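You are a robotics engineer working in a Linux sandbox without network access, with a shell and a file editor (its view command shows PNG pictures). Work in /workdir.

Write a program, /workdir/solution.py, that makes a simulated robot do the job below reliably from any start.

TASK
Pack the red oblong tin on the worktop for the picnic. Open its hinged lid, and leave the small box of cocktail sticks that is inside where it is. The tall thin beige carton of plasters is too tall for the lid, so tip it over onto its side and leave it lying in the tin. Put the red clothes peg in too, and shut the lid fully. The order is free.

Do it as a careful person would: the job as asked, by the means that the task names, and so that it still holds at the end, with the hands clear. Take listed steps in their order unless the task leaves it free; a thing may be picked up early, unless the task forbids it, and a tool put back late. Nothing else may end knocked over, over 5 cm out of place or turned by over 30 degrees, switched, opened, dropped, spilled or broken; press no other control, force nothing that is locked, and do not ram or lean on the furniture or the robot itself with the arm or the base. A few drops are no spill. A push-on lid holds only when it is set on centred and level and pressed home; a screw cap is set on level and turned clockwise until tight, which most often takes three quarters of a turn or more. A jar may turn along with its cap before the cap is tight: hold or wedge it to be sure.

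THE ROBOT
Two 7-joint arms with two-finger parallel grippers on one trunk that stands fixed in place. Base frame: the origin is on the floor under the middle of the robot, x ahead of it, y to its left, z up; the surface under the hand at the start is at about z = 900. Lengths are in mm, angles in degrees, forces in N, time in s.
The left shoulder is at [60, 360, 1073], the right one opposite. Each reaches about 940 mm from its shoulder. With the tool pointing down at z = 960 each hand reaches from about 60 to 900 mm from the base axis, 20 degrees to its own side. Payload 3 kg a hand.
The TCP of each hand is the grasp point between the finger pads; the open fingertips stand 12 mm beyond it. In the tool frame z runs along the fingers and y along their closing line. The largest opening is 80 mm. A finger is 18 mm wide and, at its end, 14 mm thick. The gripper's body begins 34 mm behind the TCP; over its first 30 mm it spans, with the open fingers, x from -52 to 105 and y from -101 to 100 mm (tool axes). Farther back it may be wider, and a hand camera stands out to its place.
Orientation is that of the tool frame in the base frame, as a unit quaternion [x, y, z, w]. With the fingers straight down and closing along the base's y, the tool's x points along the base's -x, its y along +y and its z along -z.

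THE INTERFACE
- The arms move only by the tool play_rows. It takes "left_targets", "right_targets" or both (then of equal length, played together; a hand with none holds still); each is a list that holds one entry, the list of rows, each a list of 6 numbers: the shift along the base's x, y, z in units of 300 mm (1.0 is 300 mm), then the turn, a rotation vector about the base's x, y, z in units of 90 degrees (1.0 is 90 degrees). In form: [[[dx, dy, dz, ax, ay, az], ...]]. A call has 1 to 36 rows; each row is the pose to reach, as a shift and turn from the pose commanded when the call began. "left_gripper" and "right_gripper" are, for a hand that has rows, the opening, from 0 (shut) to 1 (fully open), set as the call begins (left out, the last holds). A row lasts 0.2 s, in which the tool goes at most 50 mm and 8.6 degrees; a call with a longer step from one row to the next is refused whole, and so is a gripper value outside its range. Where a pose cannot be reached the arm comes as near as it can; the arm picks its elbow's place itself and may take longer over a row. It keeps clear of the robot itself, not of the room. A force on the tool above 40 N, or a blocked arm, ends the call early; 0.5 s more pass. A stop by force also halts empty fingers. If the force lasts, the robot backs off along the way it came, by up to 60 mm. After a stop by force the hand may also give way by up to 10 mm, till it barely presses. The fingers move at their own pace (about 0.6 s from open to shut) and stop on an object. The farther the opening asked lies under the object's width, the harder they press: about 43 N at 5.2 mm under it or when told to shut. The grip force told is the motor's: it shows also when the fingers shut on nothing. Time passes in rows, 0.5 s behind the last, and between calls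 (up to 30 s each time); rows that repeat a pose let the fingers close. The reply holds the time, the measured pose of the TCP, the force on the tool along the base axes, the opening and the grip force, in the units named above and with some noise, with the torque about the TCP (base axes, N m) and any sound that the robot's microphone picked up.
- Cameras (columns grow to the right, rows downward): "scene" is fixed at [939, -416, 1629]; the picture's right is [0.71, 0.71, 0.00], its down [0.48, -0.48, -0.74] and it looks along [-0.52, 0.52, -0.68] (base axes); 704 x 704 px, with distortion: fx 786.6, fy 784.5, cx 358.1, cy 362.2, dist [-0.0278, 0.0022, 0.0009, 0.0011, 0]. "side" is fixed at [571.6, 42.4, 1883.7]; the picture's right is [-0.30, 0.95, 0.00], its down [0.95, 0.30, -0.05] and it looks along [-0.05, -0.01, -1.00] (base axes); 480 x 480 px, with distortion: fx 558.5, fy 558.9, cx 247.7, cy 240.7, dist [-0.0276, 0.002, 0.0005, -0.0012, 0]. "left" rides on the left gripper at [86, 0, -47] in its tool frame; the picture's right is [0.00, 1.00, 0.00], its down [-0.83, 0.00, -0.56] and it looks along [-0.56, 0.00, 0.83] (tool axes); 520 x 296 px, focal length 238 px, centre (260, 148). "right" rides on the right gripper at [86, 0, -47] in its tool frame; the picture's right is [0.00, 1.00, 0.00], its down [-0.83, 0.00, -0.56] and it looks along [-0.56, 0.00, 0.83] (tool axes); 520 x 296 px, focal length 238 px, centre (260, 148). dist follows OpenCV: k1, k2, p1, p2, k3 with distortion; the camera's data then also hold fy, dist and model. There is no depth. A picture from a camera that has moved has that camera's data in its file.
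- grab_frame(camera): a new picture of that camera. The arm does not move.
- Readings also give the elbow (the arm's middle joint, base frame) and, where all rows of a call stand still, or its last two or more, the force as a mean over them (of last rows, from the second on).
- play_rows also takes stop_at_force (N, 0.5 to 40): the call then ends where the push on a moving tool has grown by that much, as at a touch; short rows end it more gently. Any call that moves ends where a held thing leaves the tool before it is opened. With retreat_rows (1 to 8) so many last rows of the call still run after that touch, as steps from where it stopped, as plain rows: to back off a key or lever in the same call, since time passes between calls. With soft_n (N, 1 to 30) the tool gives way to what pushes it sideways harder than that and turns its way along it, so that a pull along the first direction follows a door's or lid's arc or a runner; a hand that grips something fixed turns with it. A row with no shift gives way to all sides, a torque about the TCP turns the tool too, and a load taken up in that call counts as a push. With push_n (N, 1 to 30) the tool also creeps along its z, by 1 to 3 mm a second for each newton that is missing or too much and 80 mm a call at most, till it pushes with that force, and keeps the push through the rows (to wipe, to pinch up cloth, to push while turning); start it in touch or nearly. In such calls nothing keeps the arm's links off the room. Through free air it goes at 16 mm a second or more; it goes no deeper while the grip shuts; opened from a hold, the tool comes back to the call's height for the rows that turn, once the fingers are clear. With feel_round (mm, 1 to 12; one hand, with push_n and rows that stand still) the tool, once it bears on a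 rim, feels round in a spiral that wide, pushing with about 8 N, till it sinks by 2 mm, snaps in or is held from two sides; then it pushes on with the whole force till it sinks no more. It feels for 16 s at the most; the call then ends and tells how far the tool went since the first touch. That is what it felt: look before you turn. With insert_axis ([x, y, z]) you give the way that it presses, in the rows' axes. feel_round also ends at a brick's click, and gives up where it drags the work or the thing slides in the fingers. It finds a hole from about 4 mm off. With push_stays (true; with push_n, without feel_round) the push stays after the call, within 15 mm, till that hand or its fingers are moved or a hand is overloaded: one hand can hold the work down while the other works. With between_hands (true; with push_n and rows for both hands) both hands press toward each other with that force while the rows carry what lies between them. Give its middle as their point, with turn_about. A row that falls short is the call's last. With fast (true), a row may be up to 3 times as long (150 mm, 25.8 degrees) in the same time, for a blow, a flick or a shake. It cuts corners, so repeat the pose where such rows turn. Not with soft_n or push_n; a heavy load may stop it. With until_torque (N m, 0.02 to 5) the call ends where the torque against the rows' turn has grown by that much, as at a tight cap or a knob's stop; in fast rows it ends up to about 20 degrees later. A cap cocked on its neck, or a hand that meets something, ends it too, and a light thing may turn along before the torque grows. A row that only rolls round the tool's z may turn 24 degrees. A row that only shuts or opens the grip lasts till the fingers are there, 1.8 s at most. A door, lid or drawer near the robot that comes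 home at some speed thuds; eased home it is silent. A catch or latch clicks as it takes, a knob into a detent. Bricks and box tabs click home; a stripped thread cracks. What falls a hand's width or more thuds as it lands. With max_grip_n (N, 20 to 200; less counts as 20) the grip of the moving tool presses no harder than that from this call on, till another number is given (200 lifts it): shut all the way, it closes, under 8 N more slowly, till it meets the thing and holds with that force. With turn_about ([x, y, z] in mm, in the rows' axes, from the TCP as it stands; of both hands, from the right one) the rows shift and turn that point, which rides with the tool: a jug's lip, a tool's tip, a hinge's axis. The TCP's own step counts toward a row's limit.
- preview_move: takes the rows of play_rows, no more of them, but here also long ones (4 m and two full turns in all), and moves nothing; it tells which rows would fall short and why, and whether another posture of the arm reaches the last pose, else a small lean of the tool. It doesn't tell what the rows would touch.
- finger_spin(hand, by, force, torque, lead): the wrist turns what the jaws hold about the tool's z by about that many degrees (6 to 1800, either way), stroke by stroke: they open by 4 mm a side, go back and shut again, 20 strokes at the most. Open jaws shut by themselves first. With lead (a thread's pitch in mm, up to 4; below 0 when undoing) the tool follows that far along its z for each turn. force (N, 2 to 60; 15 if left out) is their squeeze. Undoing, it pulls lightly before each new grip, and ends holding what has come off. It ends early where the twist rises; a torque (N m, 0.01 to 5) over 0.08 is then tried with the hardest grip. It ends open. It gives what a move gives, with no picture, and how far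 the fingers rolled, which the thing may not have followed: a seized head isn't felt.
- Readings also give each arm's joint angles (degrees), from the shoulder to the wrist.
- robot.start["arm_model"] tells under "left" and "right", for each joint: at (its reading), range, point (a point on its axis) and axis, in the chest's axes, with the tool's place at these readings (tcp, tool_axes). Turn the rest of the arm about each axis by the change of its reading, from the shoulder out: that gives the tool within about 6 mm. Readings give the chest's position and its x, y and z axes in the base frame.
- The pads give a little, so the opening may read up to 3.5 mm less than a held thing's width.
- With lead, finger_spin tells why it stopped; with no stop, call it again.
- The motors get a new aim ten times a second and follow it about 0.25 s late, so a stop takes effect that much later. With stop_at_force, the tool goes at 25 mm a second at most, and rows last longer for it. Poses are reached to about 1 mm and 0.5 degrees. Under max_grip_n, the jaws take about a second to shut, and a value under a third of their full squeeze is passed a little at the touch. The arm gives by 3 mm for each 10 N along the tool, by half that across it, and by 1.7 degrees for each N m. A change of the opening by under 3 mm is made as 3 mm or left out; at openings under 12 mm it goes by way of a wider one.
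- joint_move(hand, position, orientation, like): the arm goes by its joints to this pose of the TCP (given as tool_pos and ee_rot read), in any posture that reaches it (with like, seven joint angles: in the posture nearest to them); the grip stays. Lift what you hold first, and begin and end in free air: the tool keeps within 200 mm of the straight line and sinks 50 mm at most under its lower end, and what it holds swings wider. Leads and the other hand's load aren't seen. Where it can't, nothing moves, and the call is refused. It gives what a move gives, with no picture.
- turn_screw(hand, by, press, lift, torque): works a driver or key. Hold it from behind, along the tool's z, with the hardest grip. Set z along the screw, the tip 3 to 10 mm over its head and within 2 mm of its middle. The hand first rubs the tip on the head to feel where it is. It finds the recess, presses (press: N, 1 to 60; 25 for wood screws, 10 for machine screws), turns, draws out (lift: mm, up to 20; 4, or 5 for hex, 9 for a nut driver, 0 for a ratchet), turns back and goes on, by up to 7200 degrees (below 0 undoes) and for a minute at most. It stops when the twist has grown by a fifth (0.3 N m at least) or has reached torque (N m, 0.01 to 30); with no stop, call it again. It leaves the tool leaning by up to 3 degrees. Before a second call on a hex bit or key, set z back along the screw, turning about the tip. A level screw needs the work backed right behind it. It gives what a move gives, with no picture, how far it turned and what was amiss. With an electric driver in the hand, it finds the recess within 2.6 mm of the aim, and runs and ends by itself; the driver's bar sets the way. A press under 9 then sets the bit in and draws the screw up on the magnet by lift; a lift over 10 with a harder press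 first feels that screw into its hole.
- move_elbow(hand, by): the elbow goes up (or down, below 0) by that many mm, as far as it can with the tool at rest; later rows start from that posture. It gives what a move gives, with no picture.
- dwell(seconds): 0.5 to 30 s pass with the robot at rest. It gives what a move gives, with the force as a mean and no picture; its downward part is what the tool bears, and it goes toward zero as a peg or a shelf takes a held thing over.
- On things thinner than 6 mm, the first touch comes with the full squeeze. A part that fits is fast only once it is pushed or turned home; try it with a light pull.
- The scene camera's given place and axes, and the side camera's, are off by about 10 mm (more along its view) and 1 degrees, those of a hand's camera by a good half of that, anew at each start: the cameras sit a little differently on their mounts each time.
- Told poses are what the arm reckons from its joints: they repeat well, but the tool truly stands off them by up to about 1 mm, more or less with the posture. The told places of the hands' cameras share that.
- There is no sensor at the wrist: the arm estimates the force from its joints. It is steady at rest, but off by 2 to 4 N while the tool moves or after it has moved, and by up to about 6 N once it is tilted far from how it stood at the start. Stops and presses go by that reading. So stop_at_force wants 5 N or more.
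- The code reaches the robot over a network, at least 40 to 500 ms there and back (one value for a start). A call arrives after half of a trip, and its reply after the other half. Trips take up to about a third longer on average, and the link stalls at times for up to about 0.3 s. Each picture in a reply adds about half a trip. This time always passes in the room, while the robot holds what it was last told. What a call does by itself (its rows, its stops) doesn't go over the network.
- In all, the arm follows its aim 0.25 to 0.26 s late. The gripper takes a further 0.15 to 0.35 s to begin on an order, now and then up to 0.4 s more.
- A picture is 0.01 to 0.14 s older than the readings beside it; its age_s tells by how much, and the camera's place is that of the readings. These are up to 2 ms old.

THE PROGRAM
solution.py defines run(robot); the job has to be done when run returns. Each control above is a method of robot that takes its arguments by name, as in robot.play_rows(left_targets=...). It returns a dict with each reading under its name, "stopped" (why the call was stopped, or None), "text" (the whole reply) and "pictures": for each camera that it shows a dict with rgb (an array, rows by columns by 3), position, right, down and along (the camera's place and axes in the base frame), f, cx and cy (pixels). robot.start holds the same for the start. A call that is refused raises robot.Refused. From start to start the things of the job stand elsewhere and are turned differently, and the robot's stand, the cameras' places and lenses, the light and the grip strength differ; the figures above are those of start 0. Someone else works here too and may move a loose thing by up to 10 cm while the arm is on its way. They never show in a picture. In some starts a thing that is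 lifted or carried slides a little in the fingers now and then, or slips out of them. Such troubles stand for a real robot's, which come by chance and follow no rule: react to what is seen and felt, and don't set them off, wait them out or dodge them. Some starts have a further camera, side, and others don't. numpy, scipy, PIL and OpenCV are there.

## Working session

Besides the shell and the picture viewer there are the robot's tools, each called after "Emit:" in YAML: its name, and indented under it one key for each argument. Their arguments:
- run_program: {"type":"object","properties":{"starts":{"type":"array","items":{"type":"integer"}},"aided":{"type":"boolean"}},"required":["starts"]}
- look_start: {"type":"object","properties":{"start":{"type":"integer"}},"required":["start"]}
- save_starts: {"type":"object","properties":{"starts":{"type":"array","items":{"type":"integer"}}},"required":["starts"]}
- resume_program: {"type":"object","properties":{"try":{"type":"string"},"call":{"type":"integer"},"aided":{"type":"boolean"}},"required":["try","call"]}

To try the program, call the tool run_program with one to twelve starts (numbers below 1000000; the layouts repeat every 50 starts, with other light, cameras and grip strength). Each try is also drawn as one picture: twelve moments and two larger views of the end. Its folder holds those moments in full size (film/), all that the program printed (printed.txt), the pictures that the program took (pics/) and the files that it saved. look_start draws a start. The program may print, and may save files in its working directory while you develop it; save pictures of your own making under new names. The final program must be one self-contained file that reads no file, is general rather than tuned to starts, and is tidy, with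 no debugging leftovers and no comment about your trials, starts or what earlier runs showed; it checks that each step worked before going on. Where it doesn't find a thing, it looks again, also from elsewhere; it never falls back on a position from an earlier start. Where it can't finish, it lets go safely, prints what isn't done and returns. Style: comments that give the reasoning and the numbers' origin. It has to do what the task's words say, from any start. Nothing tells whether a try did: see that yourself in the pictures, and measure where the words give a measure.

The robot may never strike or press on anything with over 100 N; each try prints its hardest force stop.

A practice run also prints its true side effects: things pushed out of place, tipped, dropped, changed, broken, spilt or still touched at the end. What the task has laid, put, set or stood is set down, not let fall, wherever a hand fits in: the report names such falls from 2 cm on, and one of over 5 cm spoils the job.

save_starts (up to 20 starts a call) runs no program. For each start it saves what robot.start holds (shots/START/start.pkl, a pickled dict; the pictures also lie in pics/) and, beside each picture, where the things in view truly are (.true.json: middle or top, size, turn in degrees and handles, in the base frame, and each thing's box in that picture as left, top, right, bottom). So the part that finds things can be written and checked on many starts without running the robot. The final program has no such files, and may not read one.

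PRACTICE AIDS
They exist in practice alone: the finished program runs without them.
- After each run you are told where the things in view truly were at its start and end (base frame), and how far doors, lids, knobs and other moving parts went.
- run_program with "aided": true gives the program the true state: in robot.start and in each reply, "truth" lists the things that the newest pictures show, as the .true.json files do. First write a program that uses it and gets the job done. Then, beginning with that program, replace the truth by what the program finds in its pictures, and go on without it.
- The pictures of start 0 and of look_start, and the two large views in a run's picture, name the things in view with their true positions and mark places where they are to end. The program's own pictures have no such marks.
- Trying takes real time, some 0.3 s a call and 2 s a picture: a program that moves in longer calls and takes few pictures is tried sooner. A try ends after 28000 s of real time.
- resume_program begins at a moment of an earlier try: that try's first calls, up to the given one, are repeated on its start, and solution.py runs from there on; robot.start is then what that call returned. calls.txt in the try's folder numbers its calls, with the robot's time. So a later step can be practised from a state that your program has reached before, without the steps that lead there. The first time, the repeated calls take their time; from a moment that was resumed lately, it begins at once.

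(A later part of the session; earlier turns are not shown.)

```bash
cd /workdir && cat parts/60_plan.py
```

```text
# ---------------------------------------------------------------- planning

class Scene(namedtuple("Scene", "front back tin angle things")):
    """What is known: the free strip of worktop, the tin, its lid's angle, the loose things."""

    def without(self, *names):
        return self._replace(things={n: t for n, t in self.things.items() if n not in names})

    def having(self, name, thing):
        return self._replace(things={**self.things, name: thing})

    def tin_solids(self):
        return [apply(self.tin, BODY), apply(lid_pose(self.tin, self.angle), LID)]

    def in_tin(self, pose):
        return (abs(inverse(self.tin) @ pose)[:3, 3] < (65, 90, RIM)).all()

    def with_tin(self, tin, angle):
        """What is in the tin moves with it."""
        moved = tin @ inverse(self.tin)
        inside = {n: Thing(moved @ t.pose, t.size) for n, t in self.things.items() if self.in_tin(t.pose)}
        return self._replace(tin=tin, angle=angle, things={**self.things, **inside})

    def inside(self):
        return [n for n, t in self.things.items() if self.in_tin(t.pose)]

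    def loose(self, *left_out):
        return list(self.without(*left_out, *self.inside()).things.values())

    def room_boxes(self):
        """The back row has clear glasses, which pictures hardly show, so it counts as steps
        all along: the mugs' handles, then the height of the jug, then the appliances."""
        steps = [(shift(self.back + x + 300, 0, TOP), (600, 3000, 2 * z)) for x, z in ((-20, 92), (5, 111), (110, 320))]
        return [(shift(700, 0, TOP - 100), (2000, 3000, 200)), *steps]

    def tin_boxes(self):
        lid = lid_pose(self.tin, self.angle)
        boxes = [(lid @ shift(z=(RIM + LID_TOP) / 2), (130, 180, LID_TOP - RIM)), (lid @ shift(71, 0, 84), TAB)]
        for s in (-1, 1):
            boxes += [(self.tin @ shift(64 * s, 0, RIM / 2), (2, 180, RIM)),
                      (self.tin @ shift(0, 88.5 * s, RIM / 2), (130, 3, RIM))]
        return boxes

    def boxes(self):
        """All that is in the way, the worktop first."""
        return self.room_boxes() + self.tin_boxes() + list(self.things.values())


# reach and hold are the tool's pose in the thing's frame before and after the fingers shut.
Grasp = namedtuple("Grasp", "reach hold opening width cost")
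Move = namedtuple("Move", "hand grasp goal")
STAND_OFF = shift(z=-70)        # from there, what the fingers aim at is in the picture's middle
# What a plan may allow itself, tried in this order: how near the front edge it puts a thing (one
# that slips from rim height bounces up to 100 mm), how high it carries, how far the peg's middle
# sinks after it is let go, how much nearer the back row the hand comes, and taking the peg by an end.
Leeway = namedtuple("Leeway", "edge height fall deeper by_ends", defaults=[False])
LEEWAYS = [Leeway(*n) for n in ((105, 1130, 20, 0), (75, 1130, 20, 0), (75, 1230, 20, 0), (75, 1230, 25, 0),
                                (75, 1230, 36, 0), (75, 1230, 36, 18), (45, 1230, 36, 40), (75, 1230, 36, 50, True))]
# Ways to let the peg go: how steeply it hangs, and how far its low end is above the tin's floor.
HANGS = np.array([(33, 0), (35, 0), (38, 0), (44, 0), (26, 7), (17, 14), (26, 13), (11, 22), (20, 22)])
PLAY = 10.0                     # the fingers open by this much to let go


def carton_grasps(size, tipping):
    """15 mm inside the top. For tipping, at a corner and leaning, so as to stay
    above the worktop through a quarter turn."""
    z = max(size[2] / 2 - 15, 19 - size[2] / 2)
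    ways = (grid([size[0] / 2 - 15], (15, 30, 45, 60, 75), (0, 180), (0, 180)) if tipping else
            grid(np.arange(-2, 3) * (size[0] - 38) / 4, (0, 10, -10, 20, -20), (0, 180), [0]))
    poses = turn(Z, ways[:, 3]) @ shift(ways[:, 0], 0, z) @ leaning(ways[:, 1], ways[:, 2])
    costs = abs(ways[:, 1] - 45) / 3 if tipping else abs(ways[:, 0]) / 2 + abs(ways[:, 1]) / 2
    return [Grasp(p, p, min(size[1] + 35, 80), size[1], c) for p, c in zip(poses, costs)]


def low_grip(x, lean, flip, air=1.2):
    """A grip on the peg with so much air under the fingertips' lowest corner."""
    height = air + 12 * np.cos(np.radians(lean)) + 9 * abs(np.sin(np.radians(lean)))
    return shift(x, 0, height - PEG[2] / 2) @ leaning(lean, flip)


def peg_grasps(packing, by_ends=False):
    """The palm is longer than the tin, so the fingertips stay 35 mm above its floor. For
    packing, the peg is thus taken by its jaws with the tool leaning, and then hangs down.
    Where room is short it may be taken askew (it turns as the fingers shut), end to end, or
    by_ends: by the very jaws or by the handles, which press together. Both are 8.5 mm thick.

    The peg tapers, so it bears on the corner of each pad that points to its middle. Beyond
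    a lean of 26 degrees that corner would ride over its upper edge and squeeze it out."""
    if packing:
        return [Grasp(grip, grip, 36, 10, 0) for grip in [low_grip(-29, -26, flip, 0.4) for flip in (0, 180)]]
    ways = grid((-29, 26), range(-36, 37, 18)) if by_ends else [(-22, 0), *grid([-6], range(-54, 55, 18))]
    grasps = []
    for lean, flip in grid((0, 20, -20, 35, -35), (0, 180)):
        grip, lengthwise = low_grip(0, lean, flip), turn(Z, 90) @ low_grip(0, lean, flip)
        grasps += [Grasp(shift(x) @ turn(Z, askew) @ grip, shift(x) @ grip, 40 + 0.6 * abs(askew),
                         8.5 if by_ends else 12, abs(lean) / 4 + abs(askew) / 2 + abs(x) / 2)
                   for x, askew in ways if abs(askew) + abs(lean) < 57 and lean * np.sign(x) < 26]
        grasps.append(Grasp(lengthwise, lengthwise, 80, PEG[0], 60 + abs(lean) / 4))
    return grasps


def packing_goals(scene, name, leeway):
    """Free poses in the tin and their costs. The open lid leaves the palm room only along the
    hinge, so both things lie across the tin: the carton best far from the sticks, the peg
    between them. The peg is let go with its far end on the floor and its middle under 20 mm
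    up; higher only where the hand fits in no deeper."""
    sticks = scene.things.get("sticks")
    side = np.sign((inverse(scene.tin) @ sticks.pose)[1, 3]) if sticks else 0
    taken = [scene.things[n] for n in scene.without(name).inside()]
    if name == "carton":
        y, yaw, askew = grid(np.arange(-48, 49, 12) if side else [0], (0, 180), (0, 14, -14) if side else [0]).T
        size, goals = ON_SIDE, placed(0, y, FLOOR + ON_SIDE[2] / 2, yaw + askew)
        costs = abs(y + 33 * side) / 2 + 2 * abs(askew)
    else:
        x, y, yaw, way = grid((8, 20), np.arange(-54, 55, 9) if side else [0], (0, 180), range(len(HANGS))).T
        hang, above = HANGS[way.astype(int)].T
        fall = above + PEG[0] / 2 * np.sin(np.radians(hang)) + PEG[2] / 2 * (np.cos(np.radians(hang)) - 1)
        size, goals = PEG, placed(x, y, FLOOR + PEG[2] / 2 + fall, yaw) @ turn(Y, hang)
        costs = np.where(fall < leeway.fall, 6 * (fall - fall.min()) + above + abs(y - (20 + above) * side) / 4, np.inf)
        if side and "carton" not in scene.inside():         # keep the carton's place free
            ends = packing_ends(scene, "carton", leeway, True) or packing_ends(scene, "carton", leeway, False)
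            taken += [Thing(move.goal, ON_SIDE) for _, move in ends[:1]]
    goals = scene.tin @ goals
    # Nothing is to end on top of something else.
    room = room_round(goals, size, scene.tin_boxes() + [(pose, (*s[:2], 300)) for pose, s in taken])
    free = (room > 2) & (costs < np.inf)
    return goals[free], (costs + 10 * np.maximum(6 - room, 0))[free]


def room_round(poses, size, boxes):
    return gap(apply(poses, thing_balls(Thing(np.eye(4), size))[:, :3]), 5, boxes)


def lowering(scene, goal, size):
    """How far a thing comes straight down onto its goal: from 25 mm above worktop or rim."""
    return 25 + (TOP + RIM - base_of(Thing(goal, size)) if scene.in_tin(goal) else 0)


def end_costs(scene, name, hand, grasp, poses, taking, margin=0):
    """How awkward it is to take a thing from, or put it at, each pose; inf where it can't be done."""
    worktop, *others = scene.without(name).boxes()
    tools = (poses @ (grasp.reach if taking else grasp.hold))[:, None]
    rises = shift(z=np.linspace(0, lowering(scene, poses[0], scene.things[name].size), 4))
    ways = np.concatenate([rises @ tools, tools @ shift(z=np.linspace(0, STAND_OFF[2, 3], 4)[1:])], 1)
    spare = ease(hand, ways).min(1) - margin
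    costs, near = np.full(len(poses), np.inf), spare > 0
    if near.any():
        balls = hand_balls(grasp.opening if taking else grasp.width + PLAY)
        rooms = clearance(hand, ways[near], balls, others) - margin
        fits = (rooms.min(1) > 2) & (clearance(hand, ways[near, 0], balls, [worktop]) > 0.5)
        strain = np.maximum(25 - spare[near], 0) + 2 * np.maximum(12 - rooms[:, 1:].min(1), 0)
        costs[near] = np.where(fits, strain, np.inf)
    return costs


def carrying(scene, name, hand, start, held, goal, highest):
    """A route for a held thing to above its goal. What slips out shouldn't fall far or
    off the worktop, so it goes as low as it can, and never beyond the front edge.

    The carton can slide down by some 30 mm before it leaves the fingertips, and would then drag
    the tin along by its rim. So the thing also counts 18 mm lower; the route adds 12 mm."""
    end = shift(z=lowering(scene, goal, held.size)) @ goal @ inverse(held.pose)
    slid = [Thing(shift(*-18 * tool[2, :3]) @ held.pose, held.size) for tool in (start, end)]
    balls = np.vstack([hand_balls(held.size[1]), *map(thing_balls, [held, *slid])])
    heights = np.arange(min(start[2, 3], end[2, 3]), highest, 15)
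    return route(hand, start, end, balls, scene.without(name).boxes(), heights, scene.front + 30)


def whole_way(scene, name, move, highest):
    """The tool's poses through a move, or None if the thing can't be carried there."""
    hand, grasp, goal = move
    thing = scene.things[name]
    taken = thing.pose @ grasp.reach
    legs = carrying(scene, name, hand, shift(z=20) @ taken, Thing(inverse(grasp.hold), thing.size), goal, highest)
    if legs is None:
        return None
    return [taken @ STAND_OFF, taken, *legs[1][::4], legs[2][-1], goal @ grasp.hold, goal @ grasp.hold @ STAND_OFF]


def best_first(offers, count):
    """The cheapest possible few of each hand's (cost, move, ...); alike moves fail alike."""
    offers = sorted((o for o in offers if o[0] < np.inf), key=lambda o: o[0])
    return sorted((o for hand in SIDE for o in [o for o in offers if o[1].hand == hand][:count]), key=lambda o: o[0])


def when_packing(scene, name):
    """The scene as it will be when a thing goes in: the lid open, the peg before the carton."""
    return scene if scene.angle >= AJAR else scene._replace(angle=OPEN).without(*["peg"] * (name == "carton"))


def packing_ends(scene, name, leeway, as_it_lies):
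    """The best moves that end in the tin; if as_it_lies, only with grasps that the thing offers now."""
    pose, size = scene.things[name]
    if as_it_lies and size not in (ON_SIDE, PEG):
        return []
    goals, goal_costs = packing_goals(scene, name, leeway)
    offers = []
    for hand, grasp in itertools.product(SIDE, peg_grasps(True) if name == "peg" else carton_grasps(ON_SIDE, False)):
        cost = grasp.cost + (end_costs(scene, name, hand, grasp, pose[None], True)[0] if as_it_lies else 0)
        if cost < np.inf and len(goals):
            costs = cost + goal_costs + end_costs(scene, name, hand, grasp, goals, False)
            offers += [(costs[i], Move(hand, grasp, goals[i])) for i in np.argsort(costs)[:2]]
    return best_first(offers, 10)


def deepened(scene, move, highest):
    """The move with the carton up to 7 mm deeper in the fingers, where the palm has room for
    that. If it then slides by 20 mm, it is still held by more than the pads' very tips."""
    hand, grasp, goal = move
    for grip in shift(z=(-7, -4)) @ grasp.hold:
        deep = Move(hand, grasp._replace(reach=grip, hold=grip), goal)
        cost = sum(end_costs(scene, "carton", hand, deep.grasp, pose[None], taking)[0]
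                   for pose, taking in ((scene.things["carton"].pose, True), (goal, False)))
        if cost < np.inf and whole_way(scene, "carton", deep, highest):
            return deep
    return move


def plan_packing(scene, name, leeway, reachable):
    """A move that takes a thing from where it is into the tin, or None."""
    x, _, z = scene.things[name].pose[:3, 3]
    if x < scene.front + leeway.edge - 15 or z > ON_LID:
        return None
    ahead, scene = scene.angle < AJAR, when_packing(scene, name)
    for _, move in best_first(packing_ends(scene, name, leeway, True), 3):
        way = whole_way(scene, name, move, leeway.height)
        if way and (ahead or reachable(move.hand, way)):
            return deepened(scene, move, leeway.height) if name == "carton" else move
    return None


def free_spots(scene, name, edge):
    """Places on the worktop with room round them, those on the way to the tin first."""
    spots = grid(np.arange(scene.front + edge, scene.back - 70, 45), np.arange(-480, 481, 40), [TOP + 10])
    spots = spots[gap(spots[:, None], 0, scene.without(name).boxes()[1:]) > 65]
    length = apart(shift(*spots.T), scene.things[name].pose) + 1.3 * apart(shift(*spots.T), scene.tin)
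    return spots[np.argsort(length + np.maximum(scene.front + 120 - spots[:, 0], 0))]


def plan_setting_out(scene, name, leeway, reachable, may_tip=True):
    """A move on the worktop that brings a thing nearer to being packed, or None. It tips the
    carton onto its narrow side (a flat one first onto its end), turns a thing or hands it over."""
    pose, size = scene.things[name]
    tipping = may_tip and size in (UPRIGHT, FLAT)
    after = size[::-1] if tipping else size
    grasps = peg_grasps(False, leeway.by_ends) if size == PEG else carton_grasps(size, tipping)
    takes = best_first([(grasp.cost + end_costs(scene, name, hand, grasp, pose[None], True)[0], Move(hand, grasp, None))
                        for grasp in grasps for hand in SIDE], 8)
    if after in (ON_SIDE, PEG):
        later = when_packing(scene, name).having(name, Thing(pose, after))
        nexts = packing_ends(later, name, leeway, False)
    else:       # it has yet to be tipped, which is easiest with the tool leaning half-way
        later = scene.having(name, Thing(pose, after))
        nexts = [(0, Move(hand, grasp, None))
                 for grasp in carton_grasps(after, True) for hand in SIDE if not grasp.cost]
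    tried = 0
    for x, y, _ in free_spots(scene, name, leeway.edge) if takes and nexts else ():
        rests = placed(x, y, TOP + after[2] / 2, np.arange(0, 360, 22.5))
        # The other loose thing needs room for the hand as well.
        room = np.minimum(room_round(rests, after, scene.without(name).boxes()[1:]),
                          room_round(rests, after, scene.loose(name)) - 60)
        useful = (room > 35) & (tipping | (mismatch(rests, pose, cuboid(after)) > 15))
        # The next grip gets a margin, as the thing will lie a little differently.
        onward = np.array([cost + end_costs(later, name, move.hand, move.grasp, rests, True, 6)
                           for cost, move in nexts])
        onward += np.where(useful, 0, np.inf)
        offers = []
        for cost, (hand, grasp, _) in takes if onward.min() < np.inf else ():
            # Tipping brings the grasped side to the top.
            goals = rests @ turn(Y, -90) @ turn(Z, 180 * (grasp.hold[0, 3] < 0)) if tipping else rests
            costs = (cost + onward.min(0) + 10 * np.linalg.norm(goals[:, :3, 1] - pose[:3, 1], axis=1)
                     + end_costs(scene, name, hand, grasp, goals, False))
            i = np.argmin(costs)
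            _, then = nexts[np.argmin(onward[:, i])]
            offers.append((costs[i], Move(hand, grasp, goals[i]), Thing(rests[i], after), then))
        for _, move, rest, then in best_first(offers, 1):
            way = whole_way(scene, name, move, leeway.height)
            if (way and (then.goal is None or whole_way(later.having(name, rest), name, then, leeway.height))
                    and reachable(move.hand, way)):
                return move
            tried += 1
        if tried > 40:
            break
    return None


def plan_shifting(scene, name, leeway, reachable):
    """A move that takes a carton to where it can be tipped, or None."""
    if scene.things[name].size not in (UPRIGHT, FLAT):
        return None
    return plan_setting_out(scene, name, leeway, reachable, may_tip=False)


def plan_move(scene, name, reachable):
    """The next move toward packing a thing, taking no more leeway than is needed, or None."""
    for leeway, planner in [*itertools.product(LEEWAYS, (plan_packing, plan_setting_out)),
                            *itertools.product(LEEWAYS, [plan_shifting])]:
        move = planner(scene._replace(back=scene.back + leeway.deeper), name, leeway, reachable)
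        if move:
            return move
    return None


def carton_first(scene):
    """The peg is best packed first, since the fingers that hold it need more room than the carton
    does. But where it can't be lowered to the floor, it might bounce into the carton's place."""
    def plan(state, name):
        return plan_move(state, name, lambda *_: True)

    peg = plan(scene, "peg")
    dropped = peg and base_of(Thing(peg.goal, PEG)) > TOP + FLOOR + 5
    carton = dropped and plan(scene, "carton")
    if not carton or not scene.in_tin(carton.goal):
        return False
    return plan(scene.having("carton", Thing(carton.goal, ON_SIDE)), "peg") is not None


def tools_at(tin, lean, flip, points, x, z):
    """Tool poses, leaning toward the tin's front, that have the points at (x, 0, z) when unflipped."""
    tools = tin @ leaning(lean) @ shift(-x, 0, -z) @ turn(Z, flip)
    tools[:, :3, 3] += points[:, :3, 3] - tin[:3, 3]
    return tools


def lid_angles(start, end):
    return np.linspace(start, end, int(abs(end - start) / 3) + 2)


def leading(tin, lean, flip, start, end):
    """The tool's poses as it leads the lid by its tab, which juts 12 mm from the lid's edge.
    The fingers, 18 mm wide, pinch its sides 6 mm from their tips and keep 2.5 mm off that edge."""
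    angles = lid_angles(start, end)
    slant = np.radians(angles + lean)
    grips = lid_pose(tin, angles) @ shift(67.5 + 6 * abs(np.sin(slant)) + 9 * abs(np.cos(slant)), 0, 84)
    return tools_at(tin, lean, flip, grips, 0 * angles, 6)


def pushing(tin, lean, flip, start, end):
    """The tool's poses as shut fingers push the tab's underside, from 8 degrees ahead of it.
    They overlap it by 9 mm; once the lid slants away from them, their tips bear on it."""
    angles = lid_angles(start - 8, end)
    side = 9 + 9 * np.tan(np.radians(np.maximum(angles + lean - 90, 0)))
    return tools_at(tin, lean, flip, lid_pose(tin, angles) @ shift(77, 0, 82), side, 3)


def shutting(tin, lean, flip, start, end):
    """The tool's poses as shut fingers push the lid over, from 6 degrees behind it. While it leans
    against them, they overlap the tab's end by 17 mm; then their tips bear on its top."""
    angles = lid_angles(start + 6, end)
    slant = np.radians(np.minimum(angles + lean, 90))
    beyond = np.radians(angles + lean) - slant
    tips = shift(77 - 17 * np.cos(beyond) + 9 * np.sin(beyond) - 12 * np.cos(slant), 0,
                 LID_TOP + 17 * np.sin(beyond) + 9 * np.cos(beyond) * abs(np.sin(slant)))
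    return tools_at(tin, lean, flip, lid_pose(tin, angles) @ tips, 0 * angles, 12)


def plan_lid(scene, manner, end, reachable):
    """The hand, lean and flip with which to turn the lid to an angle."""
    found = []
    for deeper, hand, (lean, flip) in itertools.product({leeway.deeper for leeway in LEEWAYS}, SIDE,
                                                        grid(range(-20, 41, 5), (0, 180))):
        others = scene._replace(back=scene.back + deeper).room_boxes() + list(scene.things.values())
        way = manner(scene.tin, lean, flip, scene.angle, end)
        way = np.concatenate([way[:1] @ STAND_OFF, way[::4], way[-1:], way[-1:] @ shift(z=-30)])
        spare, room = ease(hand, way).min(), clearance(hand, way, hand_balls(45), others).min()
        for tool, angle in ((way[1], scene.angle), (way[-2], end)):
            room = min(room, gap(apply(tool, PALM[:, :3]), PALM[:, 3], scene._replace(angle=angle).tin_boxes()))
        if spare > 0 and room > 3 and np.ptp(last_joint(hand, way)) < 90:
            cost = 10 * deeper + max(30 - spare, 0) + max(20 - room, 0) + abs(lean + 5) / 2
            found.append((cost, hand, lean, flip, way))
    for _, hand, lean, flip, way in sorted(found, key=lambda f: f[0]):
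        if reachable(hand, way):
            return hand, lean, flip
    raise GiveUp("neither hand reaches the lid's tab")


def plan_look(scene, target, toward, at_work):
    """A hand and pose from which the camera sees a point from about that direction."""
    yaws, leans, distances = grid(np.arange(0, 360, 30), (0, 12, 24, 34), (280, 330)).T
    tools = turn(Z, yaws) @ leaning(leans)
    cameras = tools @ CAMERA
    tools[:, :3, 3] = target - distances[:, None] * cameras[:, :3, 2] - cameras[:, :3, 3]
    off = np.degrees(np.arccos(np.clip(-cameras[:, :3, 2] @ unit(toward), -1, 1)))
    offers = []
    for hand in SIDE:
        spare, room = ease(hand, tools), clearance(hand, tools[:, None], hand_balls(80), scene.boxes())[:, 0]
        costs = 2 * off + distances / 10 + np.maximum(30 - spare, 0) + 15 * (hand != at_work[0])
        costs += abs(last_joint(hand, tools) - last_joint(hand, at_work[1][hand])) / 15
        costs[(spare < 5) | (room < 20)] = np.inf
        offers.append((costs.min(), hand, tools[np.argmin(costs)]))
    cost, hand, pose = min(offers, key=lambda o: o[0])
    return (hand, pose) if cost < np.inf else None
```

```bash
cd /workdir && cat parts/70_robot.py parts/80_job.py
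```

```text
# --------------------------------------------------------------- the robot

HAND = cuboid((60, 60, 60))     # points round the TCP, by which two of its poses are compared


class Arms:
    """The robot's controls in terms of poses."""

    def __init__(self, robot):
        self.robot, self.reading = robot, robot.start
        self.mounts = dict.fromkeys(SIDE, np.eye(4))
        self.failures = []          # (hand, pose) where an arm fell short or a grip failed

    def pose(self, hand):
        pose = shift(*self.reading[f"{hand}_tool_pos"])
        pose[:3, :3] = Rotation.from_quat(self.reading[f"{hand}_ee_rot"]).as_matrix()
        return pose

    def width(self, hand):
        return self.reading[f"{hand}_width"]

    def rows(self, hand, poses):
        """Rows count from the commanded pose, but a stop resets that; the measured one
        is always within 1 mm of it."""
        start, poses = self.pose(hand), np.array(poses)
        turns = Rotation.from_matrix(poses[:, :3, :3] @ start[:3, :3].T).as_rotvec(degrees=True)
        for before, now in zip(turns, turns[1:]):       # a turn goes on past 180 degrees
            now -= 360 * unit(now) * (np.linalg.norm(now - before) > 180)
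        return {f"{hand}_targets": [np.hstack([(poses[:, :3, 3] - start[:3, 3]) / 300, turns / 90]).tolist()]}

    def call(self, control, **arguments):
        try:
            return getattr(self.robot, control)(**arguments)
        except self.robot.Refused as reason:
            raise Mishap(f"the robot refused ({reason})") from None

    def move(self, hand, poses, pace=40.0, **options):
        """Go through the poses at about pace mm a row. Gives how far short of the last it ends."""
        way = [self.pose(hand), *poses]
        fine = np.concatenate([way[:1], *[line(a, b, pace / 6, pace / 36) for a, b in zip(way, way[1:])]])
        turns = Rotation.from_matrix(fine[1:, :3, :3] @ np.swapaxes(fine[:-1, :3, :3], 1, 2)).magnitude()
        steps = np.maximum(np.linalg.norm(np.diff(fine[:, :3, 3], axis=0), axis=1), 6 * np.degrees(turns))
        rows = fine[1:][np.diff(np.cumsum(steps) // pace, append=np.inf) > 0]
        # With 20 rows a call, no row's turn from the call's start comes to 180 degrees.
        for part in np.split(rows, range(20, len(rows), 20)):
            self.reading = self.call("play_rows", **self.rows(hand, part), **options)
            if self.reading["stopped"]:
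                break
            if self.short_of(hand, part[-1]) > 15:
                self.failures.append((hand, way[-1]))
                raise Mishap(f"the {hand} hand didn't get where it was sent")
        return self.short_of(hand, way[-1])

    def short_of(self, hand, pose):
        return mismatch(self.pose(hand), pose, HAND)

    def feel(self, hand, *poses, pace=5.0):
        """A slow move that ends at a touch; under 6 N the force's own drift would end it."""
        return self.move(hand, poses, pace, stop_at_force=6)

    def grip(self, hand, opening):
        """Set the fingers, with the least force that can be asked for. Gives their width."""
        for _ in range(2):      # a jolt halts them half-way
            self.reading = self.call("play_rows", **self.rows(hand, [self.pose(hand)] * 8), max_grip_n=20,
                                     **{f"{hand}_gripper": min(opening / 80, 1)})
            if not self.reading["stopped"]:
                break
        return self.width(hand)

    def wound(self, hand):
        """The arm picks its own posture. Move by move the elbow leans over, and the
        first and third joints wind against each other toward their stops."""
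        first, _, third = self.reading[f"{hand}_joint angles"][:3]
        return abs(first - third) > 70

    def unwind(self, hand):
        """Back to the posture with the elbow up. This needs free air all round the hand."""
        self.reading = self.call("joint_move", hand=hand, position=self.reading[f"{hand}_tool_pos"],
                                 orientation=self.reading[f"{hand}_ee_rot"],
                                 like=[0, -30, 0, 120, 0, 90, self.reading[f"{hand}_joint angles"][6]])

    def reaches(self, hand, poses):
        """Whether the arm finds that it can go through the poses from where it is, and none has failed twice."""
        if sum(h == hand and mismatch(np.array(poses), pose, HAND).min() < 15 for h, pose in self.failures) > 1:
            return False
        picked = np.array(poses)[np.unique(np.linspace(0, len(poses) - 1, 36).round().astype(int))]
        try:
            return f"{hand} hand would fall short" not in self.call("preview_move", **self.rows(hand, picked))
        except Mishap:          # the way is too long to preview
            return False

    def look(self, hand):
        view = View(hand, self.call("grab_frame", camera=hand)["pictures"][hand], self.width(hand))
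        view.pose = view.told @ self.mounts[hand]
        return view


# ----------------------------------------------------------------- the job

# For the left hand, mirrored for the right: x, y, z, yaw, lean. The views overlap widely
# and come from all round, and the hand stays above the open lid (220 mm).
SURVEY = [(590, 120, 1200, 55, 0), (560, 380, 1200, 0, 0), (640, 170, 1200, -90, 0), (650, 220, 1170, 180, 30)]
PARK = (420, 500, 1250, -45, 0)
SIZES = {"carton": (UPRIGHT, ON_SIDE, FLAT), "peg": (PEG,), "sticks": (STICKS,)}
LAYERS = {"carton": card_layers, "peg": red_layers}
LAYERS_ON_LID = {"carton": bright_layers, "peg": lid_layers}
LAYERS_IN_TIN = {"carton": bright_layers, "peg": red_layers, "sticks": green_layers}


def posture(hand, x, y, z, yaw, lean):
    return placed(x, SIDE[hand] * y, z, SIDE[hand] * yaw) @ leaning(lean)


class Job:
    def __init__(self, robot):
        self.arms = Arms(robot)
        self.scene = None
        self.at_work = "right"      # the other hand is parked
        self.tab_missed = []        # the tin's supposed poses where no tab was felt
        self.refusals = 0           # how often a fit wasn't believed

    # ---- getting about

    def way_to(self, hand, pose):
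        """Empty, the hand crosses above the upright carton's height, wherever that may be."""
        boxes = self.scene.boxes() if self.scene else [(shift(700, 0, TOP), (2000, 3000, 2))]
        return route(hand, self.arms.pose(hand), pose, hand_balls(80), boxes, np.arange(1075, 1300, 30))

    def follow(self, hand, legs, pace, **options):
        for leg in legs:
            if self.arms.short_of(hand, leg[-1]) > 1.5:
                self.arms.move(hand, leg, pace, **options)
                if self.arms.reading["stopped"]:
                    raise Mishap(f"the {hand} hand met something or lost what it held")

    def park(self):
        self.go(self.at_work, posture(self.at_work, *PARK))
        if self.arms.wound(self.at_work):
            self.arms.unwind(self.at_work)

    def use(self, hand):
        if hand != self.at_work:
            self.park()
            self.at_work = hand

    def go(self, hand, pose, opening=80):
        self.use(hand)
        legs = self.way_to(hand, pose)
        if legs is None:
            raise Mishap(f"the {hand} hand has no clear way")
        self.follow(hand, legs[:1], 40)
        self.follow(hand, legs[1:], 40, **{f"{hand}_gripper": opening / 80})
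        if abs(self.arms.width(hand) - opening) > 3:
            self.arms.grip(hand, opening)

    def reachable(self, hand, way):
        self.use(hand)
        legs = self.way_to(hand, way[0])
        return legs is not None and self.arms.reaches(hand, [*legs[1][::6], legs[1][-1], *way])

    # ---- looking

    def insist(self, quality, least, doubt):
        """A dull or blurred camera lowers all fits, so each refusal lowers the bar a little."""
        if quality < least - 0.04 * min(self.refusals, 4):
            self.refusals += 1
            raise Mishap(doubt)

    def look_at(self, target, toward=Z):
        """A list of the one view of a point, empty if no hand gets there."""
        plan = plan_look(self.scene, target, toward, (self.at_work, {h: self.arms.pose(h) for h in SIDE}))
        if plan is None:
            return []
        self.go(*plan)
        return [self.arms.look(plan[0])]

    def survey(self, aside):
        """Look over the whole worktop, from places shifted aside by so many mm, and find everything afresh."""
        views = []
        for hand in sorted(SIDE, key=lambda h: (h == self.at_work) == (self.scene is None)):
            for place in SURVEY:
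                self.go(hand, shift(y=SIDE[hand] * aside) @ posture(hand, *place))
                views.append(self.arms.look(hand))
        if self.scene is None:
            self.arms.mounts = calibrate(views)
        front, back = self.scene[:2] if self.scene else free_strip(views)
        area = shift((front + back) / 2 + 5), (back - front + 30, 1200)
        tin, angle, quality = find_tin(views, area)
        note("tin", tin, angle, quality)
        self.insist(quality, 0.4, "the tin isn't to be seen")
        scene = self.scene or Scene(front, back, tin, angle, {})
        self.scene = scene.without(*set(scene.things) - set(scene.inside())).with_tin(tin, angle)
        if angle >= AJAR:
            self.look_inside()
        for name in ("carton", "peg"):
            if name not in self.scene.things:
                self.find_outside(name, views, area)
        if angle == 0:
            self.find_front(views)

    def find_front(self, views):
        """The tab is on the wall that bears the lettering: its contrast is 0.16 and more, the
        plain wall's under 0.08. A side where the fingers have missed the tab comes second."""
        def promise(tin):
            misses = sum(mismatch(tin, tried, BODY) < 10 for tried in self.tab_missed)
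            return -misses, lettering(views, tin, hidden) or 0.12

        tins, hidden = [self.scene.tin, self.scene.tin @ turn(Z, 180)], [*map(solid, self.scene.loose())]
        for tin in sorted(tins, key=lambda t: t[0, 0]):
            if all(lettering(views, t, hidden) is None for t in tins):
                views = views + self.look_at(apply(tin, np.array([(65, 0, 45)]))[0], tin[:3, 0] + 1.4 * Z)
        note("lettering", [lettering(views, t, hidden) for t in tins])
        self.scene = self.scene.with_tin(max(tins, key=promise), 0.0)

    def find_outside(self, name, views, area):
        """Where the views don't show the thing, look straight down at more places. What
        has slipped while it was carried across the shut tin may lie on the lid."""
        middle, tin = (self.scene.front + self.scene.back) / 2, self.scene.tin
        searches = [([], TOP, area), (grid([middle], (-380, -130, 130, 380), [TOP]), TOP, area)]
        if self.scene.angle == 0:
            searches.append(([tin[:3, 3]], ON_LID, (tin, (130, 180))))
        best = None, 0.0
        for places, base, area in searches:
            if best[1] < SURE:
                views = views + [view for place in places for view in self.look_at(place)]
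                layers, hidden = self.sight(name, base)
                best = max(best, find_thing(views, layers, SIZES[name], base, area, hidden, 10), key=lambda f: f[1])
                note(name, *best)
        self.insist(best[1], FAIR, f"the {name} isn't to be seen")
        self.scene = self.scene.having(name, best[0])

    def sight(self, name, base):
        """The layers that show a thing resting at this height, and what may hide it."""
        return (LAYERS_ON_LID[name], []) if base > TOP + RIM else (LAYERS[name], self.scene.tin_solids())

    def look_inside(self, laid=None):
        """Measure the open tin and what lies in it. What was seen there before may now be hidden.

        In there, true outlines fit at 0.49 and more, chance ones at up to 0.39. Less will do for
        the sticks, which the task says are there, and near the pose in which a thing was just laid."""
        views = self.look_at(self.scene.tin[:3, 3])
        self.scene = self.scene.with_tin(*self.refit_tin(views))
        floor = self.scene.tin, (110, 160)
        for name in [name for name in SIZES if name not in self.scene.things]:
            thing, quality = find_thing(views, LAYERS_IN_TIN[name], SIZES[name], TOP + FLOOR, floor, [], 4)
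            note("inside", name, thing, quality, None if thing is None else inverse(self.scene.tin) @ thing.pose)
            if quality > 0.25 and self.scene.in_tin(thing.pose) and (
                    quality > 0.44 or name == "sticks" or laid is not None and apart(thing.pose, laid) < 15):
                self.scene = self.scene.having(name, thing)

    def refit_tin(self, views, hidden=()):
        hidden = [*map(solid, self.scene.loose()), *hidden]
        tin, angle, quality = fit_tin(views, self.scene.tin, self.scene.angle, hidden, 4.0)
        note("tin", tin, angle, quality)
        self.insist(quality, 0.3, "the tin isn't where it was")
        return tin, angle

    def check_tin(self, view, hidden=()):
        """From close by only a part of the tin shows and its fit is good to just 3 mm, so a
        smaller change isn't believed. Gives the lid's angle."""
        tin, angle = self.refit_tin([view], hidden)
        if apart(tin, self.scene.tin) > 4 or mismatch(tin, self.scene.tin, BODY) > 7:
            self.scene = self.scene.with_tin(tin, self.scene.angle)
        return angle

    def refit_thing(self, name, view):
        """Measure a thing on the worktop from close by. One that has slid or was pushed along itself
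        still fits its old place fairly well, so the surroundings are searched too. With an end out
        of view, a label's edge can outdo the true end by 0.08, so the old place gets that much ahead."""
        old = self.scene.things[name]
        layers, hidden = self.sight(name, base_of(old))
        fits = [fit_thing([view], layers, Thing(old.pose @ shift(x), old.size), hidden) for x in (0, -12, 12, -24, 24)]
        thing, quality = max(fits, key=lambda f: f[1] + 0.08 * (f is fits[0]))
        rival, rival_quality = find_thing([view], layers, [old.size], base_of(old), (old.pose, (130, 130)), hidden, 3)
        note(name, thing, quality, rival, rival_quality)
        elsewhere = rival is not None and apart(rival.pose, thing.pose) > 6
        self.insist(quality, max(0.4, elsewhere * rival_quality - 0.1), f"the {name} isn't where it was")
        self.scene = self.scene.having(name, thing)
        return thing

    # ---- handling

    def check_grip(self, name, hand, grasp):
        """The pads' give and the peg's taper account for 1.6 mm. Taken by its handles, the peg is 4 mm thinner."""
        note("width", self.arms.width(hand), grasp.width)
        if abs(self.arms.width(hand) - grasp.width) > 2.5:
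            raise Mishap(f"the {name} isn't in the fingers as it should be")

    def take(self, name, hand, grasp):
        """Grip a thing and lift it by 20 mm. Gives the tool's pose at the grip."""
        self.go(hand, self.scene.things[name].pose @ grasp.reach @ STAND_OFF, grasp.opening)
        tool = self.refit_thing(name, self.arms.look(hand)).pose @ grasp.reach
        try:
            # The last 3 mm go slower still, as the fingertips may reach the worktop.
            if (self.arms.feel(hand, tool @ shift(z=-55), tool @ shift(z=-3)) > 4
                    or self.arms.feel(hand, tool, pace=1.0) > 4):
                raise Mishap(f"the fingers met something on their way to the {name}")
            self.arms.grip(hand, 0)
            self.arms.look(hand)  # dev
            self.check_grip(name, hand, grasp)
        except Mishap:
            self.arms.failures.append((hand, tool))
            self.release(hand, grasp.opening)
            raise
        if self.arms.feel(hand, shift(z=20) @ tool) > 4 or self.arms.reading["stopped"]:
            self.arms.grip(hand, 0)         # if the thing has stayed behind, the fingers are still closing
        return tool

    def carry(self, name, hand, held, goal):
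        for leeway in LEEWAYS:
            scene = self.scene._replace(back=self.scene.back + leeway.deeper)
            legs = carrying(scene, name, hand, self.arms.pose(hand), held, goal, leeway.height + 25)
            if legs:
                return self.follow(hand, legs, 25)
        raise Mishap(f"there is no clear way for the {name}")

    def put(self, name, hand, grasp, goal):
        """Carry the held thing to above its goal, lower it, let go and draw back."""
        held = Thing(inverse(grasp.hold), self.scene.things[name].size)
        self.arms.look(hand)  # dev
        self.check_grip(name, hand, grasp)
        self.carry(name, hand, held, goal)
        view = self.arms.look(hand)
        self.check_grip(name, hand, grasp)
        if self.scene.in_tin(goal):
            in_tin = inverse(self.scene.tin) @ goal
            self.check_tin(view, [apply(view.tool, solid(held))])
            goal = self.scene.tin @ in_tin
        tool = goal @ inverse(held.pose)
        above = shift(z=lowering(self.scene, goal, held.size)) @ tool
        short = self.arms.feel(hand, above, tool)
        note("put short", short, self.arms.reading["stopped"])
        # A thing that has slid down in the fingers touches up to 30 mm early, but the sticks' box is 25 mm high.
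        if short > (23 if self.scene.in_tin(goal) else 30):
            self.arms.feel(hand, above)
            raise Mishap(f"the {name} met something on its way down")
        self.release(hand, self.arms.width(hand) + PLAY if self.scene.in_tin(goal) else grasp.opening)
        self.scene = self.scene.having(name, settled(Thing(goal, held.size)))

    def put_back(self, name, hand, grasp, taken):
        """Set a held thing down where it was taken or, failing that, on what is below it."""
        try:
            self.put(name, hand, grasp, taken @ inverse(grasp.hold))
        except Mishap:
            if self.arms.grip(hand, 0) > 4:
                self.arms.feel(hand, shift(z=TOP + 10 - self.arms.pose(hand)[2, 3]) @ self.arms.pose(hand))
                self.release(hand, grasp.opening)

    def release(self, hand, opening):
        self.arms.grip(hand, opening)
        self.arms.feel(hand, self.arms.pose(hand) @ STAND_OFF)

    def transfer(self, name, move):
        """Make a move, and see that the thing has ended where it should."""
        hand, grasp, goal = move
        note("move", name, hand, goal, grasp.cost, goal @ grasp.hold)
        taken = self.take(name, hand, grasp)
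        try:
            self.put(name, hand, grasp, goal)
        except Mishap:
            if self.arms.grip(hand, 0) > 4:       # right after a slip, the fingers are still closing
                self.put_back(name, hand, grasp, taken)
            raise
        if not self.scene.in_tin(goal):
            self.refit_thing(name, self.arms.look(hand))
            return
        self.scene = self.scene.without(name)
        self.look_inside(goal)
        if name not in self.scene.things:
            raise Mishap(f"the {name} isn't to be seen in the tin")

    def approach_lid(self, manner, end, opening):
        """Measure the lid from close by and bring the fingers to its tab. Gives the hand and its way on."""
        hand, lean, flip = plan_lid(self.scene, manner, end, self.reachable)
        note("lid", hand, lean, flip)
        self.go(hand, manner(self.scene.tin, lean, flip, self.scene.angle, end)[0] @ STAND_OFF, 45)
        angle = self.check_tin(self.arms.look(hand))
        self.scene = self.scene._replace(angle=angle)
        way = manner(self.scene.tin, lean, flip, self.scene.angle, end)
        self.arms.move(hand, [way[0] @ shift(z=-50)], 10, **{f"{hand}_gripper": opening / 80})
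        if self.arms.feel(hand, way[0]) > 5:
            self.arms.feel(hand, way[0] @ STAND_OFF)
            raise Mishap("the fingers met something on their way to the tab")
        return hand, way[1:]

    def lift_lid(self):
        """Raise the lid by its tab, pinched so lightly (2.2 mm under its width) that it swivels between the pads."""
        hand, way = self.approach_lid(leading, STEEP, 45)
        try:
            if self.arms.grip(hand, TAB[1] - 2.2) < TAB[1] - 0.8:
                self.tab_missed.append(self.scene.tin)
                raise Mishap("the tab isn't between the fingers")
            short = self.arms.move(hand, way, 7.0, stop_at_force=12)
            note("lid short", short, self.arms.width(hand), self.arms.reading["stopped"])
            self.scene = self.scene._replace(angle=STEEP)
            if short > 12 or self.arms.width(hand) < TAB[1] - 0.8:
                raise Mishap("the lid didn't go all the way up")
        finally:
            self.arms.grip(hand, 45)
            self.arms.feel(hand, self.arms.pose(hand) @ shift(z=-30))

    def push_lid(self):
        """Open the steep lid fully. Led by the tab so far, it would drag the light tin along."""
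        hand, way = self.approach_lid(pushing, OPEN, 0)
        self.arms.move(hand, way, 7.0, stop_at_force=12)
        note("push", self.arms.reading["stopped"])
        self.arms.feel(hand, self.arms.pose(hand) @ shift(z=-30))
        self.scene = self.scene._replace(angle=OPEN)
        self.look_inside()

    def shut_lid(self):
        """Push the lid over and home. The fingers' height then tells if it is: 2 mm are 1 degree."""
        hand, way = self.approach_lid(shutting, 0.0, 0)
        short = self.arms.move(hand, way[:-1], 7.0, stop_at_force=12)
        note("shut short", short, self.arms.reading["stopped"])
        for force in (8, 24) if short < 20 else ():     # the task gives 24 N as the most that a clip takes
            self.arms.move(hand, [shift(z=-12) @ way[-1]], 5.0, stop_at_force=force)
            gape = self.arms.pose(hand)[2, 3] - way[-1, 2, 3]
            note("gape", gape, self.arms.reading[f"{hand}_contact_force"], self.arms.reading["stopped"])
            self.arms.move(hand, [way[-1] @ shift(z=-30)], 10)
            if abs(gape) < 3.5:
                self.scene = self.scene._replace(angle=0.0)
                return
        self.arms.feel(hand, self.arms.pose(hand) @ shift(z=-30))
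        raise Mishap("the lid isn't shut fully")

    # ---- the order of things

    def waiting(self):
        """What is yet to be packed. A carton that stands in the tin doesn't count as packed."""
        packed = [n for n in self.scene.inside() if self.scene.things[n].size != UPRIGHT] if self.scene else []
        return [name for name in ("carton", "peg") if name not in packed]

    def setting_out(self, scene):
        """A thing that has to be moved on the worktop before it can be packed, and that move."""
        for name in self.waiting():
            move = plan_move(scene, name, self.reachable)
            if move and not scene.in_tin(move.goal):
                return name, move
        return None

    def step(self):
        """Do the next thing that the scene calls for. Tells whether that was the last."""
        if self.arms.wound(self.at_work):
            self.park()
        waiting = self.waiting()
        if not waiting:
            self.shut_lid()
        elif self.scene.angle < STEEP - 15:
            # The open lid is in the way, so things are set out before it goes up.
            chore = self.setting_out(self.scene)
            self.transfer(*chore) if chore else self.lift_lid()
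        elif self.scene.angle < AJAR:
            self.push_lid()
        else:
            self.pack(waiting if len(waiting) == 1 or carton_first(self.scene) else waiting[::-1])
        return not waiting

    def pack(self, names):
        """Bring the first thing that can be moved nearer to being packed."""
        for name in names:
            move = plan_move(self.scene, name, self.reachable)
            if move:
                return self.transfer(name, move)
        if not self.setting_out(self.scene._replace(angle=0.0)):
            raise GiveUp(f"no hand can bring the {names[0]} into the tin")
        return self.shut_lid()          # only the lid is in the way

    def work(self):
        for attempt in range(12):
            try:
                self.survey((0, 40, -30)[attempt % 3])
                for _ in range(14):
                    if self.step():
                        return
            except Mishap as mishap:
                print(f"Looking again: {mishap}.")
                note("MISHAP", mishap)
        raise GiveUp("too much went wrong")


def run(robot):
    job = Job(robot)
    try:
        job.work()
    except GiveUp as reason:
        undone = [f"packing the {name}" for name in job.waiting()] + ["shutting the lid on them"]
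        print(f"Not done: {', '.join(undone)}; {reason}.")
    try:
        job.park()
    except Mishap as reason:
        print(f"Not done: drawing the hand back; {reason}.")
```

```bash
cd /workdir && cat tail.py dev.py ed.py build.sh final.sh t24.py t40.py; ls runs | tail -40
```

```text
# ---- dev tail
import pickle, time as _time, traceback
_LOG, _VIEWS, _J = [], [], []
def _fmt(v):
    if isinstance(v, str) and v.startswith('stopped in'): return 'STOP'
    if isinstance(v, Thing): return _fmt(v.pose) + 'h%d' % v.size[2]
    if isinstance(v, np.ndarray) and v.shape == (4, 4):
        return '(%.1f %.1f %.1f|%.1f p%.1f)' % (*v[:3, 3], heading(v), np.degrees(np.arcsin(np.clip(-v[2, 0], -1, 1))))
    if isinstance(v, (float, np.floating)): return '%.2f' % v
    if isinstance(v, (list, tuple, np.ndarray)): return '[' + ' '.join(_fmt(x) for x in v) + ']'
    return str(v)
def note(*a):
    t = _J[0].arms.reading['time_s'] if _J else 0
    _LOG.append('%5.0f v%d ' % (t, len(_VIEWS) - 1) + ' '.join(_fmt(v) for v in a))
class _Spy:
    def __init__(s, r): s.r = r; s.start = r.start; s.Refused = r.Refused; s.calls = []
    def __getattr__(s, n):
        def f(**k):
            out = getattr(s.r, n)(**k)
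            s.calls.append((n, k, {a: b for a, b in out.items() if a != 'pictures'}))
            if n == 'grab_frame':
                h = k['camera']; j = _J[0]
                _VIEWS.append(dict(hand=h, picture=out['pictures'][h], truth=out.get('truth'), width=j.arms.width(h), scene=None if j.scene is None else tuple(j.scene[:4]) + ({n: tuple(t) for n, t in j.scene.things.items()},),
                                   where=[f.name for f in traceback.extract_stack()[-6:-2]], call=len(s.calls)))
            if n == 'preview_move' and any('fall short' in a for a in out): note('PREVIEW', out['text'][:300])
            if n == 'play_rows' and (out['stopped'] or 'short' in out['text'] or 'sound' in out['text'] or 'hear' in out['text']):
                note('call', len(s.calls), (out['stopped'] or '')[:70], {a: str(b)[:150] for a, b in out.items() if a not in s.start and a not in ('truth', 'stopped') and 'allow' not in a and 'stopped' not in a and 'mean' not in a})
            return out
        return f
_run, _init = run, Job.__init__
def _new_init(self, robot):
    _init(self, robot); _J.append(self)
Job.__init__ = _new_init
def run(robot):
    spy = _Spy(robot); t0 = _time.process_time()
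    try:
        _run(spy)
    except Exception:
        note(traceback.format_exc()); print('CRASH', traceback.format_exc()[-300:])
    finally:
        note('cpu', _time.process_time() - t0)
        open('log.txt', 'w').write('\n'.join(_LOG) + '\n')
        pickle.dump(dict(views=_VIEWS, mounts=_J[0].arms.mounts, calls=spy.calls), open('log.pkl', 'wb'))
import glob, pickle, json, time, sys, os, numpy as np, cv2
np.set_printoptions(precision=2, suppress=True, linewidth=200)
src=''.join(open(f).read() for f in sorted(glob.glob('/workdir/parts/*.py'))).rstrip()+'\n'
open('/workdir/main.py','w').write(src)
from main import *
import main as M, gt
IDS=[0,3,4,7,10,13,16,22,30,33,34,39]
def survey(i):
    return [View(h,p,80) for h,p,t in pickle.load(open(f'/workdir/runs/006_start{i}/views.pkl','rb'))]
def calibrated(i):
    v=survey(i); m=pickle.load(open(f'/workdir/my/mounts{i}.pkl','rb'))
    for x in v: x.pose=x.told@m[x.hand]
    return v
def true_scene(i):
    T=gt.things(i); t=T['crackers tin']; c=T['fabric plasters box']; p=T['clothes peg']
    pc=apply(placed(*p['centre'],p['yaw']),np.array([[0,-4.3,0]]))[0]
    return placed(*t['centre'][:2],TOP,t['yaw']-90), Thing(placed(*c['centre'],c['yaw']),UPRIGHT), Thing(placed(pc[0],pc[1],905.5,p['yaw']),PEG)
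def draw(v,solids,img=None,sc=1):
    im=np.ascontiguousarray(v.rgb[...,::-1].astype(np.uint8)) if img is None else np.repeat(np.nan_to_num(np.clip(img,0,1)*255,nan=100).astype(np.uint8)[...,None],3,2)
    im=cv2.resize(im,None,fx=sc,fy=sc,interpolation=cv2.INTER_LINEAR)
    for s in solids:
        cv2.polylines(im,[cv2.convexHull(np.round(np.clip((v.project(s)+.5)*sc-.5,-9999,9999)*8).astype(np.int32))],True,(0,255,0),1,cv2.LINE_AA,3)
    return im
def sheet(ims,cols,out='my/a.png'):
    H=max(i.shape[0] for i in ims); W=max(i.shape[1] for i in ims)
    ims=[cv2.copyMakeBorder(i,0,H-i.shape[0],0,W-i.shape[1],0) for i in ims]
    while len(ims)%cols: ims.append(ims[0]*0)
    cv2.imwrite(out,np.vstack([np.hstack(ims[i:i+cols]) for i in range(0,len(ims),cols)]))
def err(a,b,sym=360):
    d=a[:3,3]-b[:3,3]; return '(%.1f %.1f %.1f°)'%(d[0],d[1],(heading(a)-heading(b)+sym/2)%sym-sym/2)
def load_run(name):
    L=pickle.load(open(f'/workdir/runs/{name}/log.pkl','rb')); V=[]
    for d in L['views']:
        v=View(d['hand'],d['picture'],d['width']); v.pose=v.told@L['mounts'][v.hand]; v.where=d['where']; v.call=d['call']
        s=d['scene']; v.scene=None if s is None else Scene(*s[:4],{n:Thing(*t) for n,t in s[4].items()})
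        t=d['truth']; t=t['things'] if isinstance(t,dict) else (t or [])
        v.truth={}
        for x in t:
            if 'centre' in x: v.truth.setdefault(x['name'],x)
        V.append(v)
    return V,L['calls']
def bgr(v): return np.ascontiguousarray(v.rgb[...,::-1].astype(np.uint8))
def show(r,a,b,thing='clothes peg'):
    V,C=load_run(r); print(r)
    for n in range(a,b+1):
        name,k,o=C[n-1]
        if name=='play_rows':
            h='left' if 'left_targets' in k else 'right'
            print(' ',n,h[0],len(k[h+'_targets'][0]),*[y if 'gripper' in x else x[:4] for x,y in k.items() if 'targets' not in x],'t',o['time_s'],o[h+'_tool_pos'],'F',o[h+'_contact_force'],'w',o[h+'_width'],(o['stopped'] or '')[11:60],o.get('heard') or '')
        elif name=='grab_frame':
            print(' ',n,'look v%d'%[v.call for v in V].index(n),[(x['centre'],x['yaw'],x.get('tilt')) for x in o['truth'] if x['name']==thing and 'centre' in x][:1])
def sub(f,a,b,n=1):
    s=open(f).read(); assert s.count(a)>=1,(f,a); open(f,'w').write(s.replace(a,b) if n==0 else s.replace(a,b,n))
def between(f,a,b,new):
    s=open(f).read(); i=s.index(a); j=s.index(b,i) if b else len(s); open(f,'w').write(s[:i]+new+s[j:])
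B,T,V,F,A,P,R,J=['/workdir/parts/%s.py'%n for n in '10_base 20_things 30_view 40_find 50_arm 60_plan 70_robot 80_job'.split()]
cd /workdir; python3 -c "import dev" && cat main.py tail.py > solution.py && python3 -m pyflakes solution.py 2>/dev/null; wc -l solution.py
cd /workdir; cat parts/*.py | grep -v -E '^\s*note\(|# dev$' > my/final.py; python3 - <<'PY'
s=open('/workdir/my/final.py').read().rstrip()+'\n'
open('/workdir/my/final.py','w').write(s)
compile(s,'f','exec')
print(len(s.splitlines()),'lines; longest',max(map(len,s.splitlines())),'; over 120:',sum(len(l)>120 for l in s.splitlines()))
PY
python3 lint.py my/final.py; grep -n "note\b\|truth" my/final.py
from dev import *
import re,collections
Q=collections.defaultdict(list)
for r in sorted(glob.glob('runs/01[789]_start*')+glob.glob('runs/02[1-9]_start*')):
    W=[d['where'] for d in pickle.load(open(r+'/log.pkl','rb'))['views']]
    for l in open(r+'/log.txt'):
        m=re.match(r' *\d+ v(\d+) (tin|carton|peg|inside \w+) (\(.*?\)(h\d+)?|None) ([-\d.]+)( [-\d.]+)?',l)
        if not m: continue
        w=W[int(m[1])]; q=float(m[6]) if m[2]=='tin' else float(m[5])
        key=m[2]+' '+(w[-3] if w[-2] in('look_at','approach_lid') else w[-2])
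        if m[2]=='tin' and 'survey' in key: key+=' open' if float(m[5]) else ' shut'
        Q[key].append((q,r[7:].replace('start','')+'v'+m[1]))
for k,v in sorted(Q.items()):
    v.sort(); seen=set(); low=[x for x in v if not (x[1].split('v')[0] in seen or seen.add(x[1].split('v')[0]))][:7]
    print('%-28s n%3d med %.2f'%(k,len(v),v[len(v)//2][0]),' '.join('%.2f:%s'%x for x in low))
for k in Q:
    if k.startswith('inside'): print(k,' '.join('%.2f:%s'%x for x in Q[k] if 0.2<x[0]<0.6))
import re,glob,numpy as np,collections
R=collections.defaultdict(list)
for f in sorted(glob.glob('runs/01[5-9]_*/log.txt')+glob.glob('runs/02*/log.txt')):
    tin=None; pend=None
    for l in open(f):
        m=re.search(r' tin \(([-\d.]+) ([-\d.]+) 900.0\|([-\d.]+)',l)
        if m and pend is None: tin=[float(x) for x in m.groups()]
        m=re.search(r'move carton \w+ \(([-\d.]+) ([-\d.]+) 939.0\|([-\d.]+)',l)
        if m:
            x,y,a=[float(x) for x in m.groups()]; c,s=np.cos(np.radians(tin[2])),np.sin(np.radians(tin[2]))
            yy=-(x-tin[0])*s+(y-tin[1])*c
            pend=(int(abs(round(yy/12)*12)),int(abs(round(((a-tin[2]+90)%180-90)/14)*14)))
        m=re.search(r'put short ([\d.]+)',l)
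        if m and pend: R[pend].append(round(float(m.group(1)))); pend=None
        if 'MISHAP' in l: pend=None
for k in sorted(R): print(k,len(R[k]),sorted(R[k])[-14:])
024_start176
024_start185
024_start186
024_start187
024_start188
024_start189
024_start200
024_start201
024_start202
024_start203
024_start204
024_start205
025_start12
025_start14
025_start20
025_start21
026_start201
026_start206
026_start207
026_start208
026_start209
026_start210
026_start211
026_start212
026_start213
026_start214
026_start215
026_start216
027_start217
027_start218
027_start219
027_start220
027_start221
027_start222
027_start223
027_start224
027_start225
027_start227
027_start228
027_start229
```

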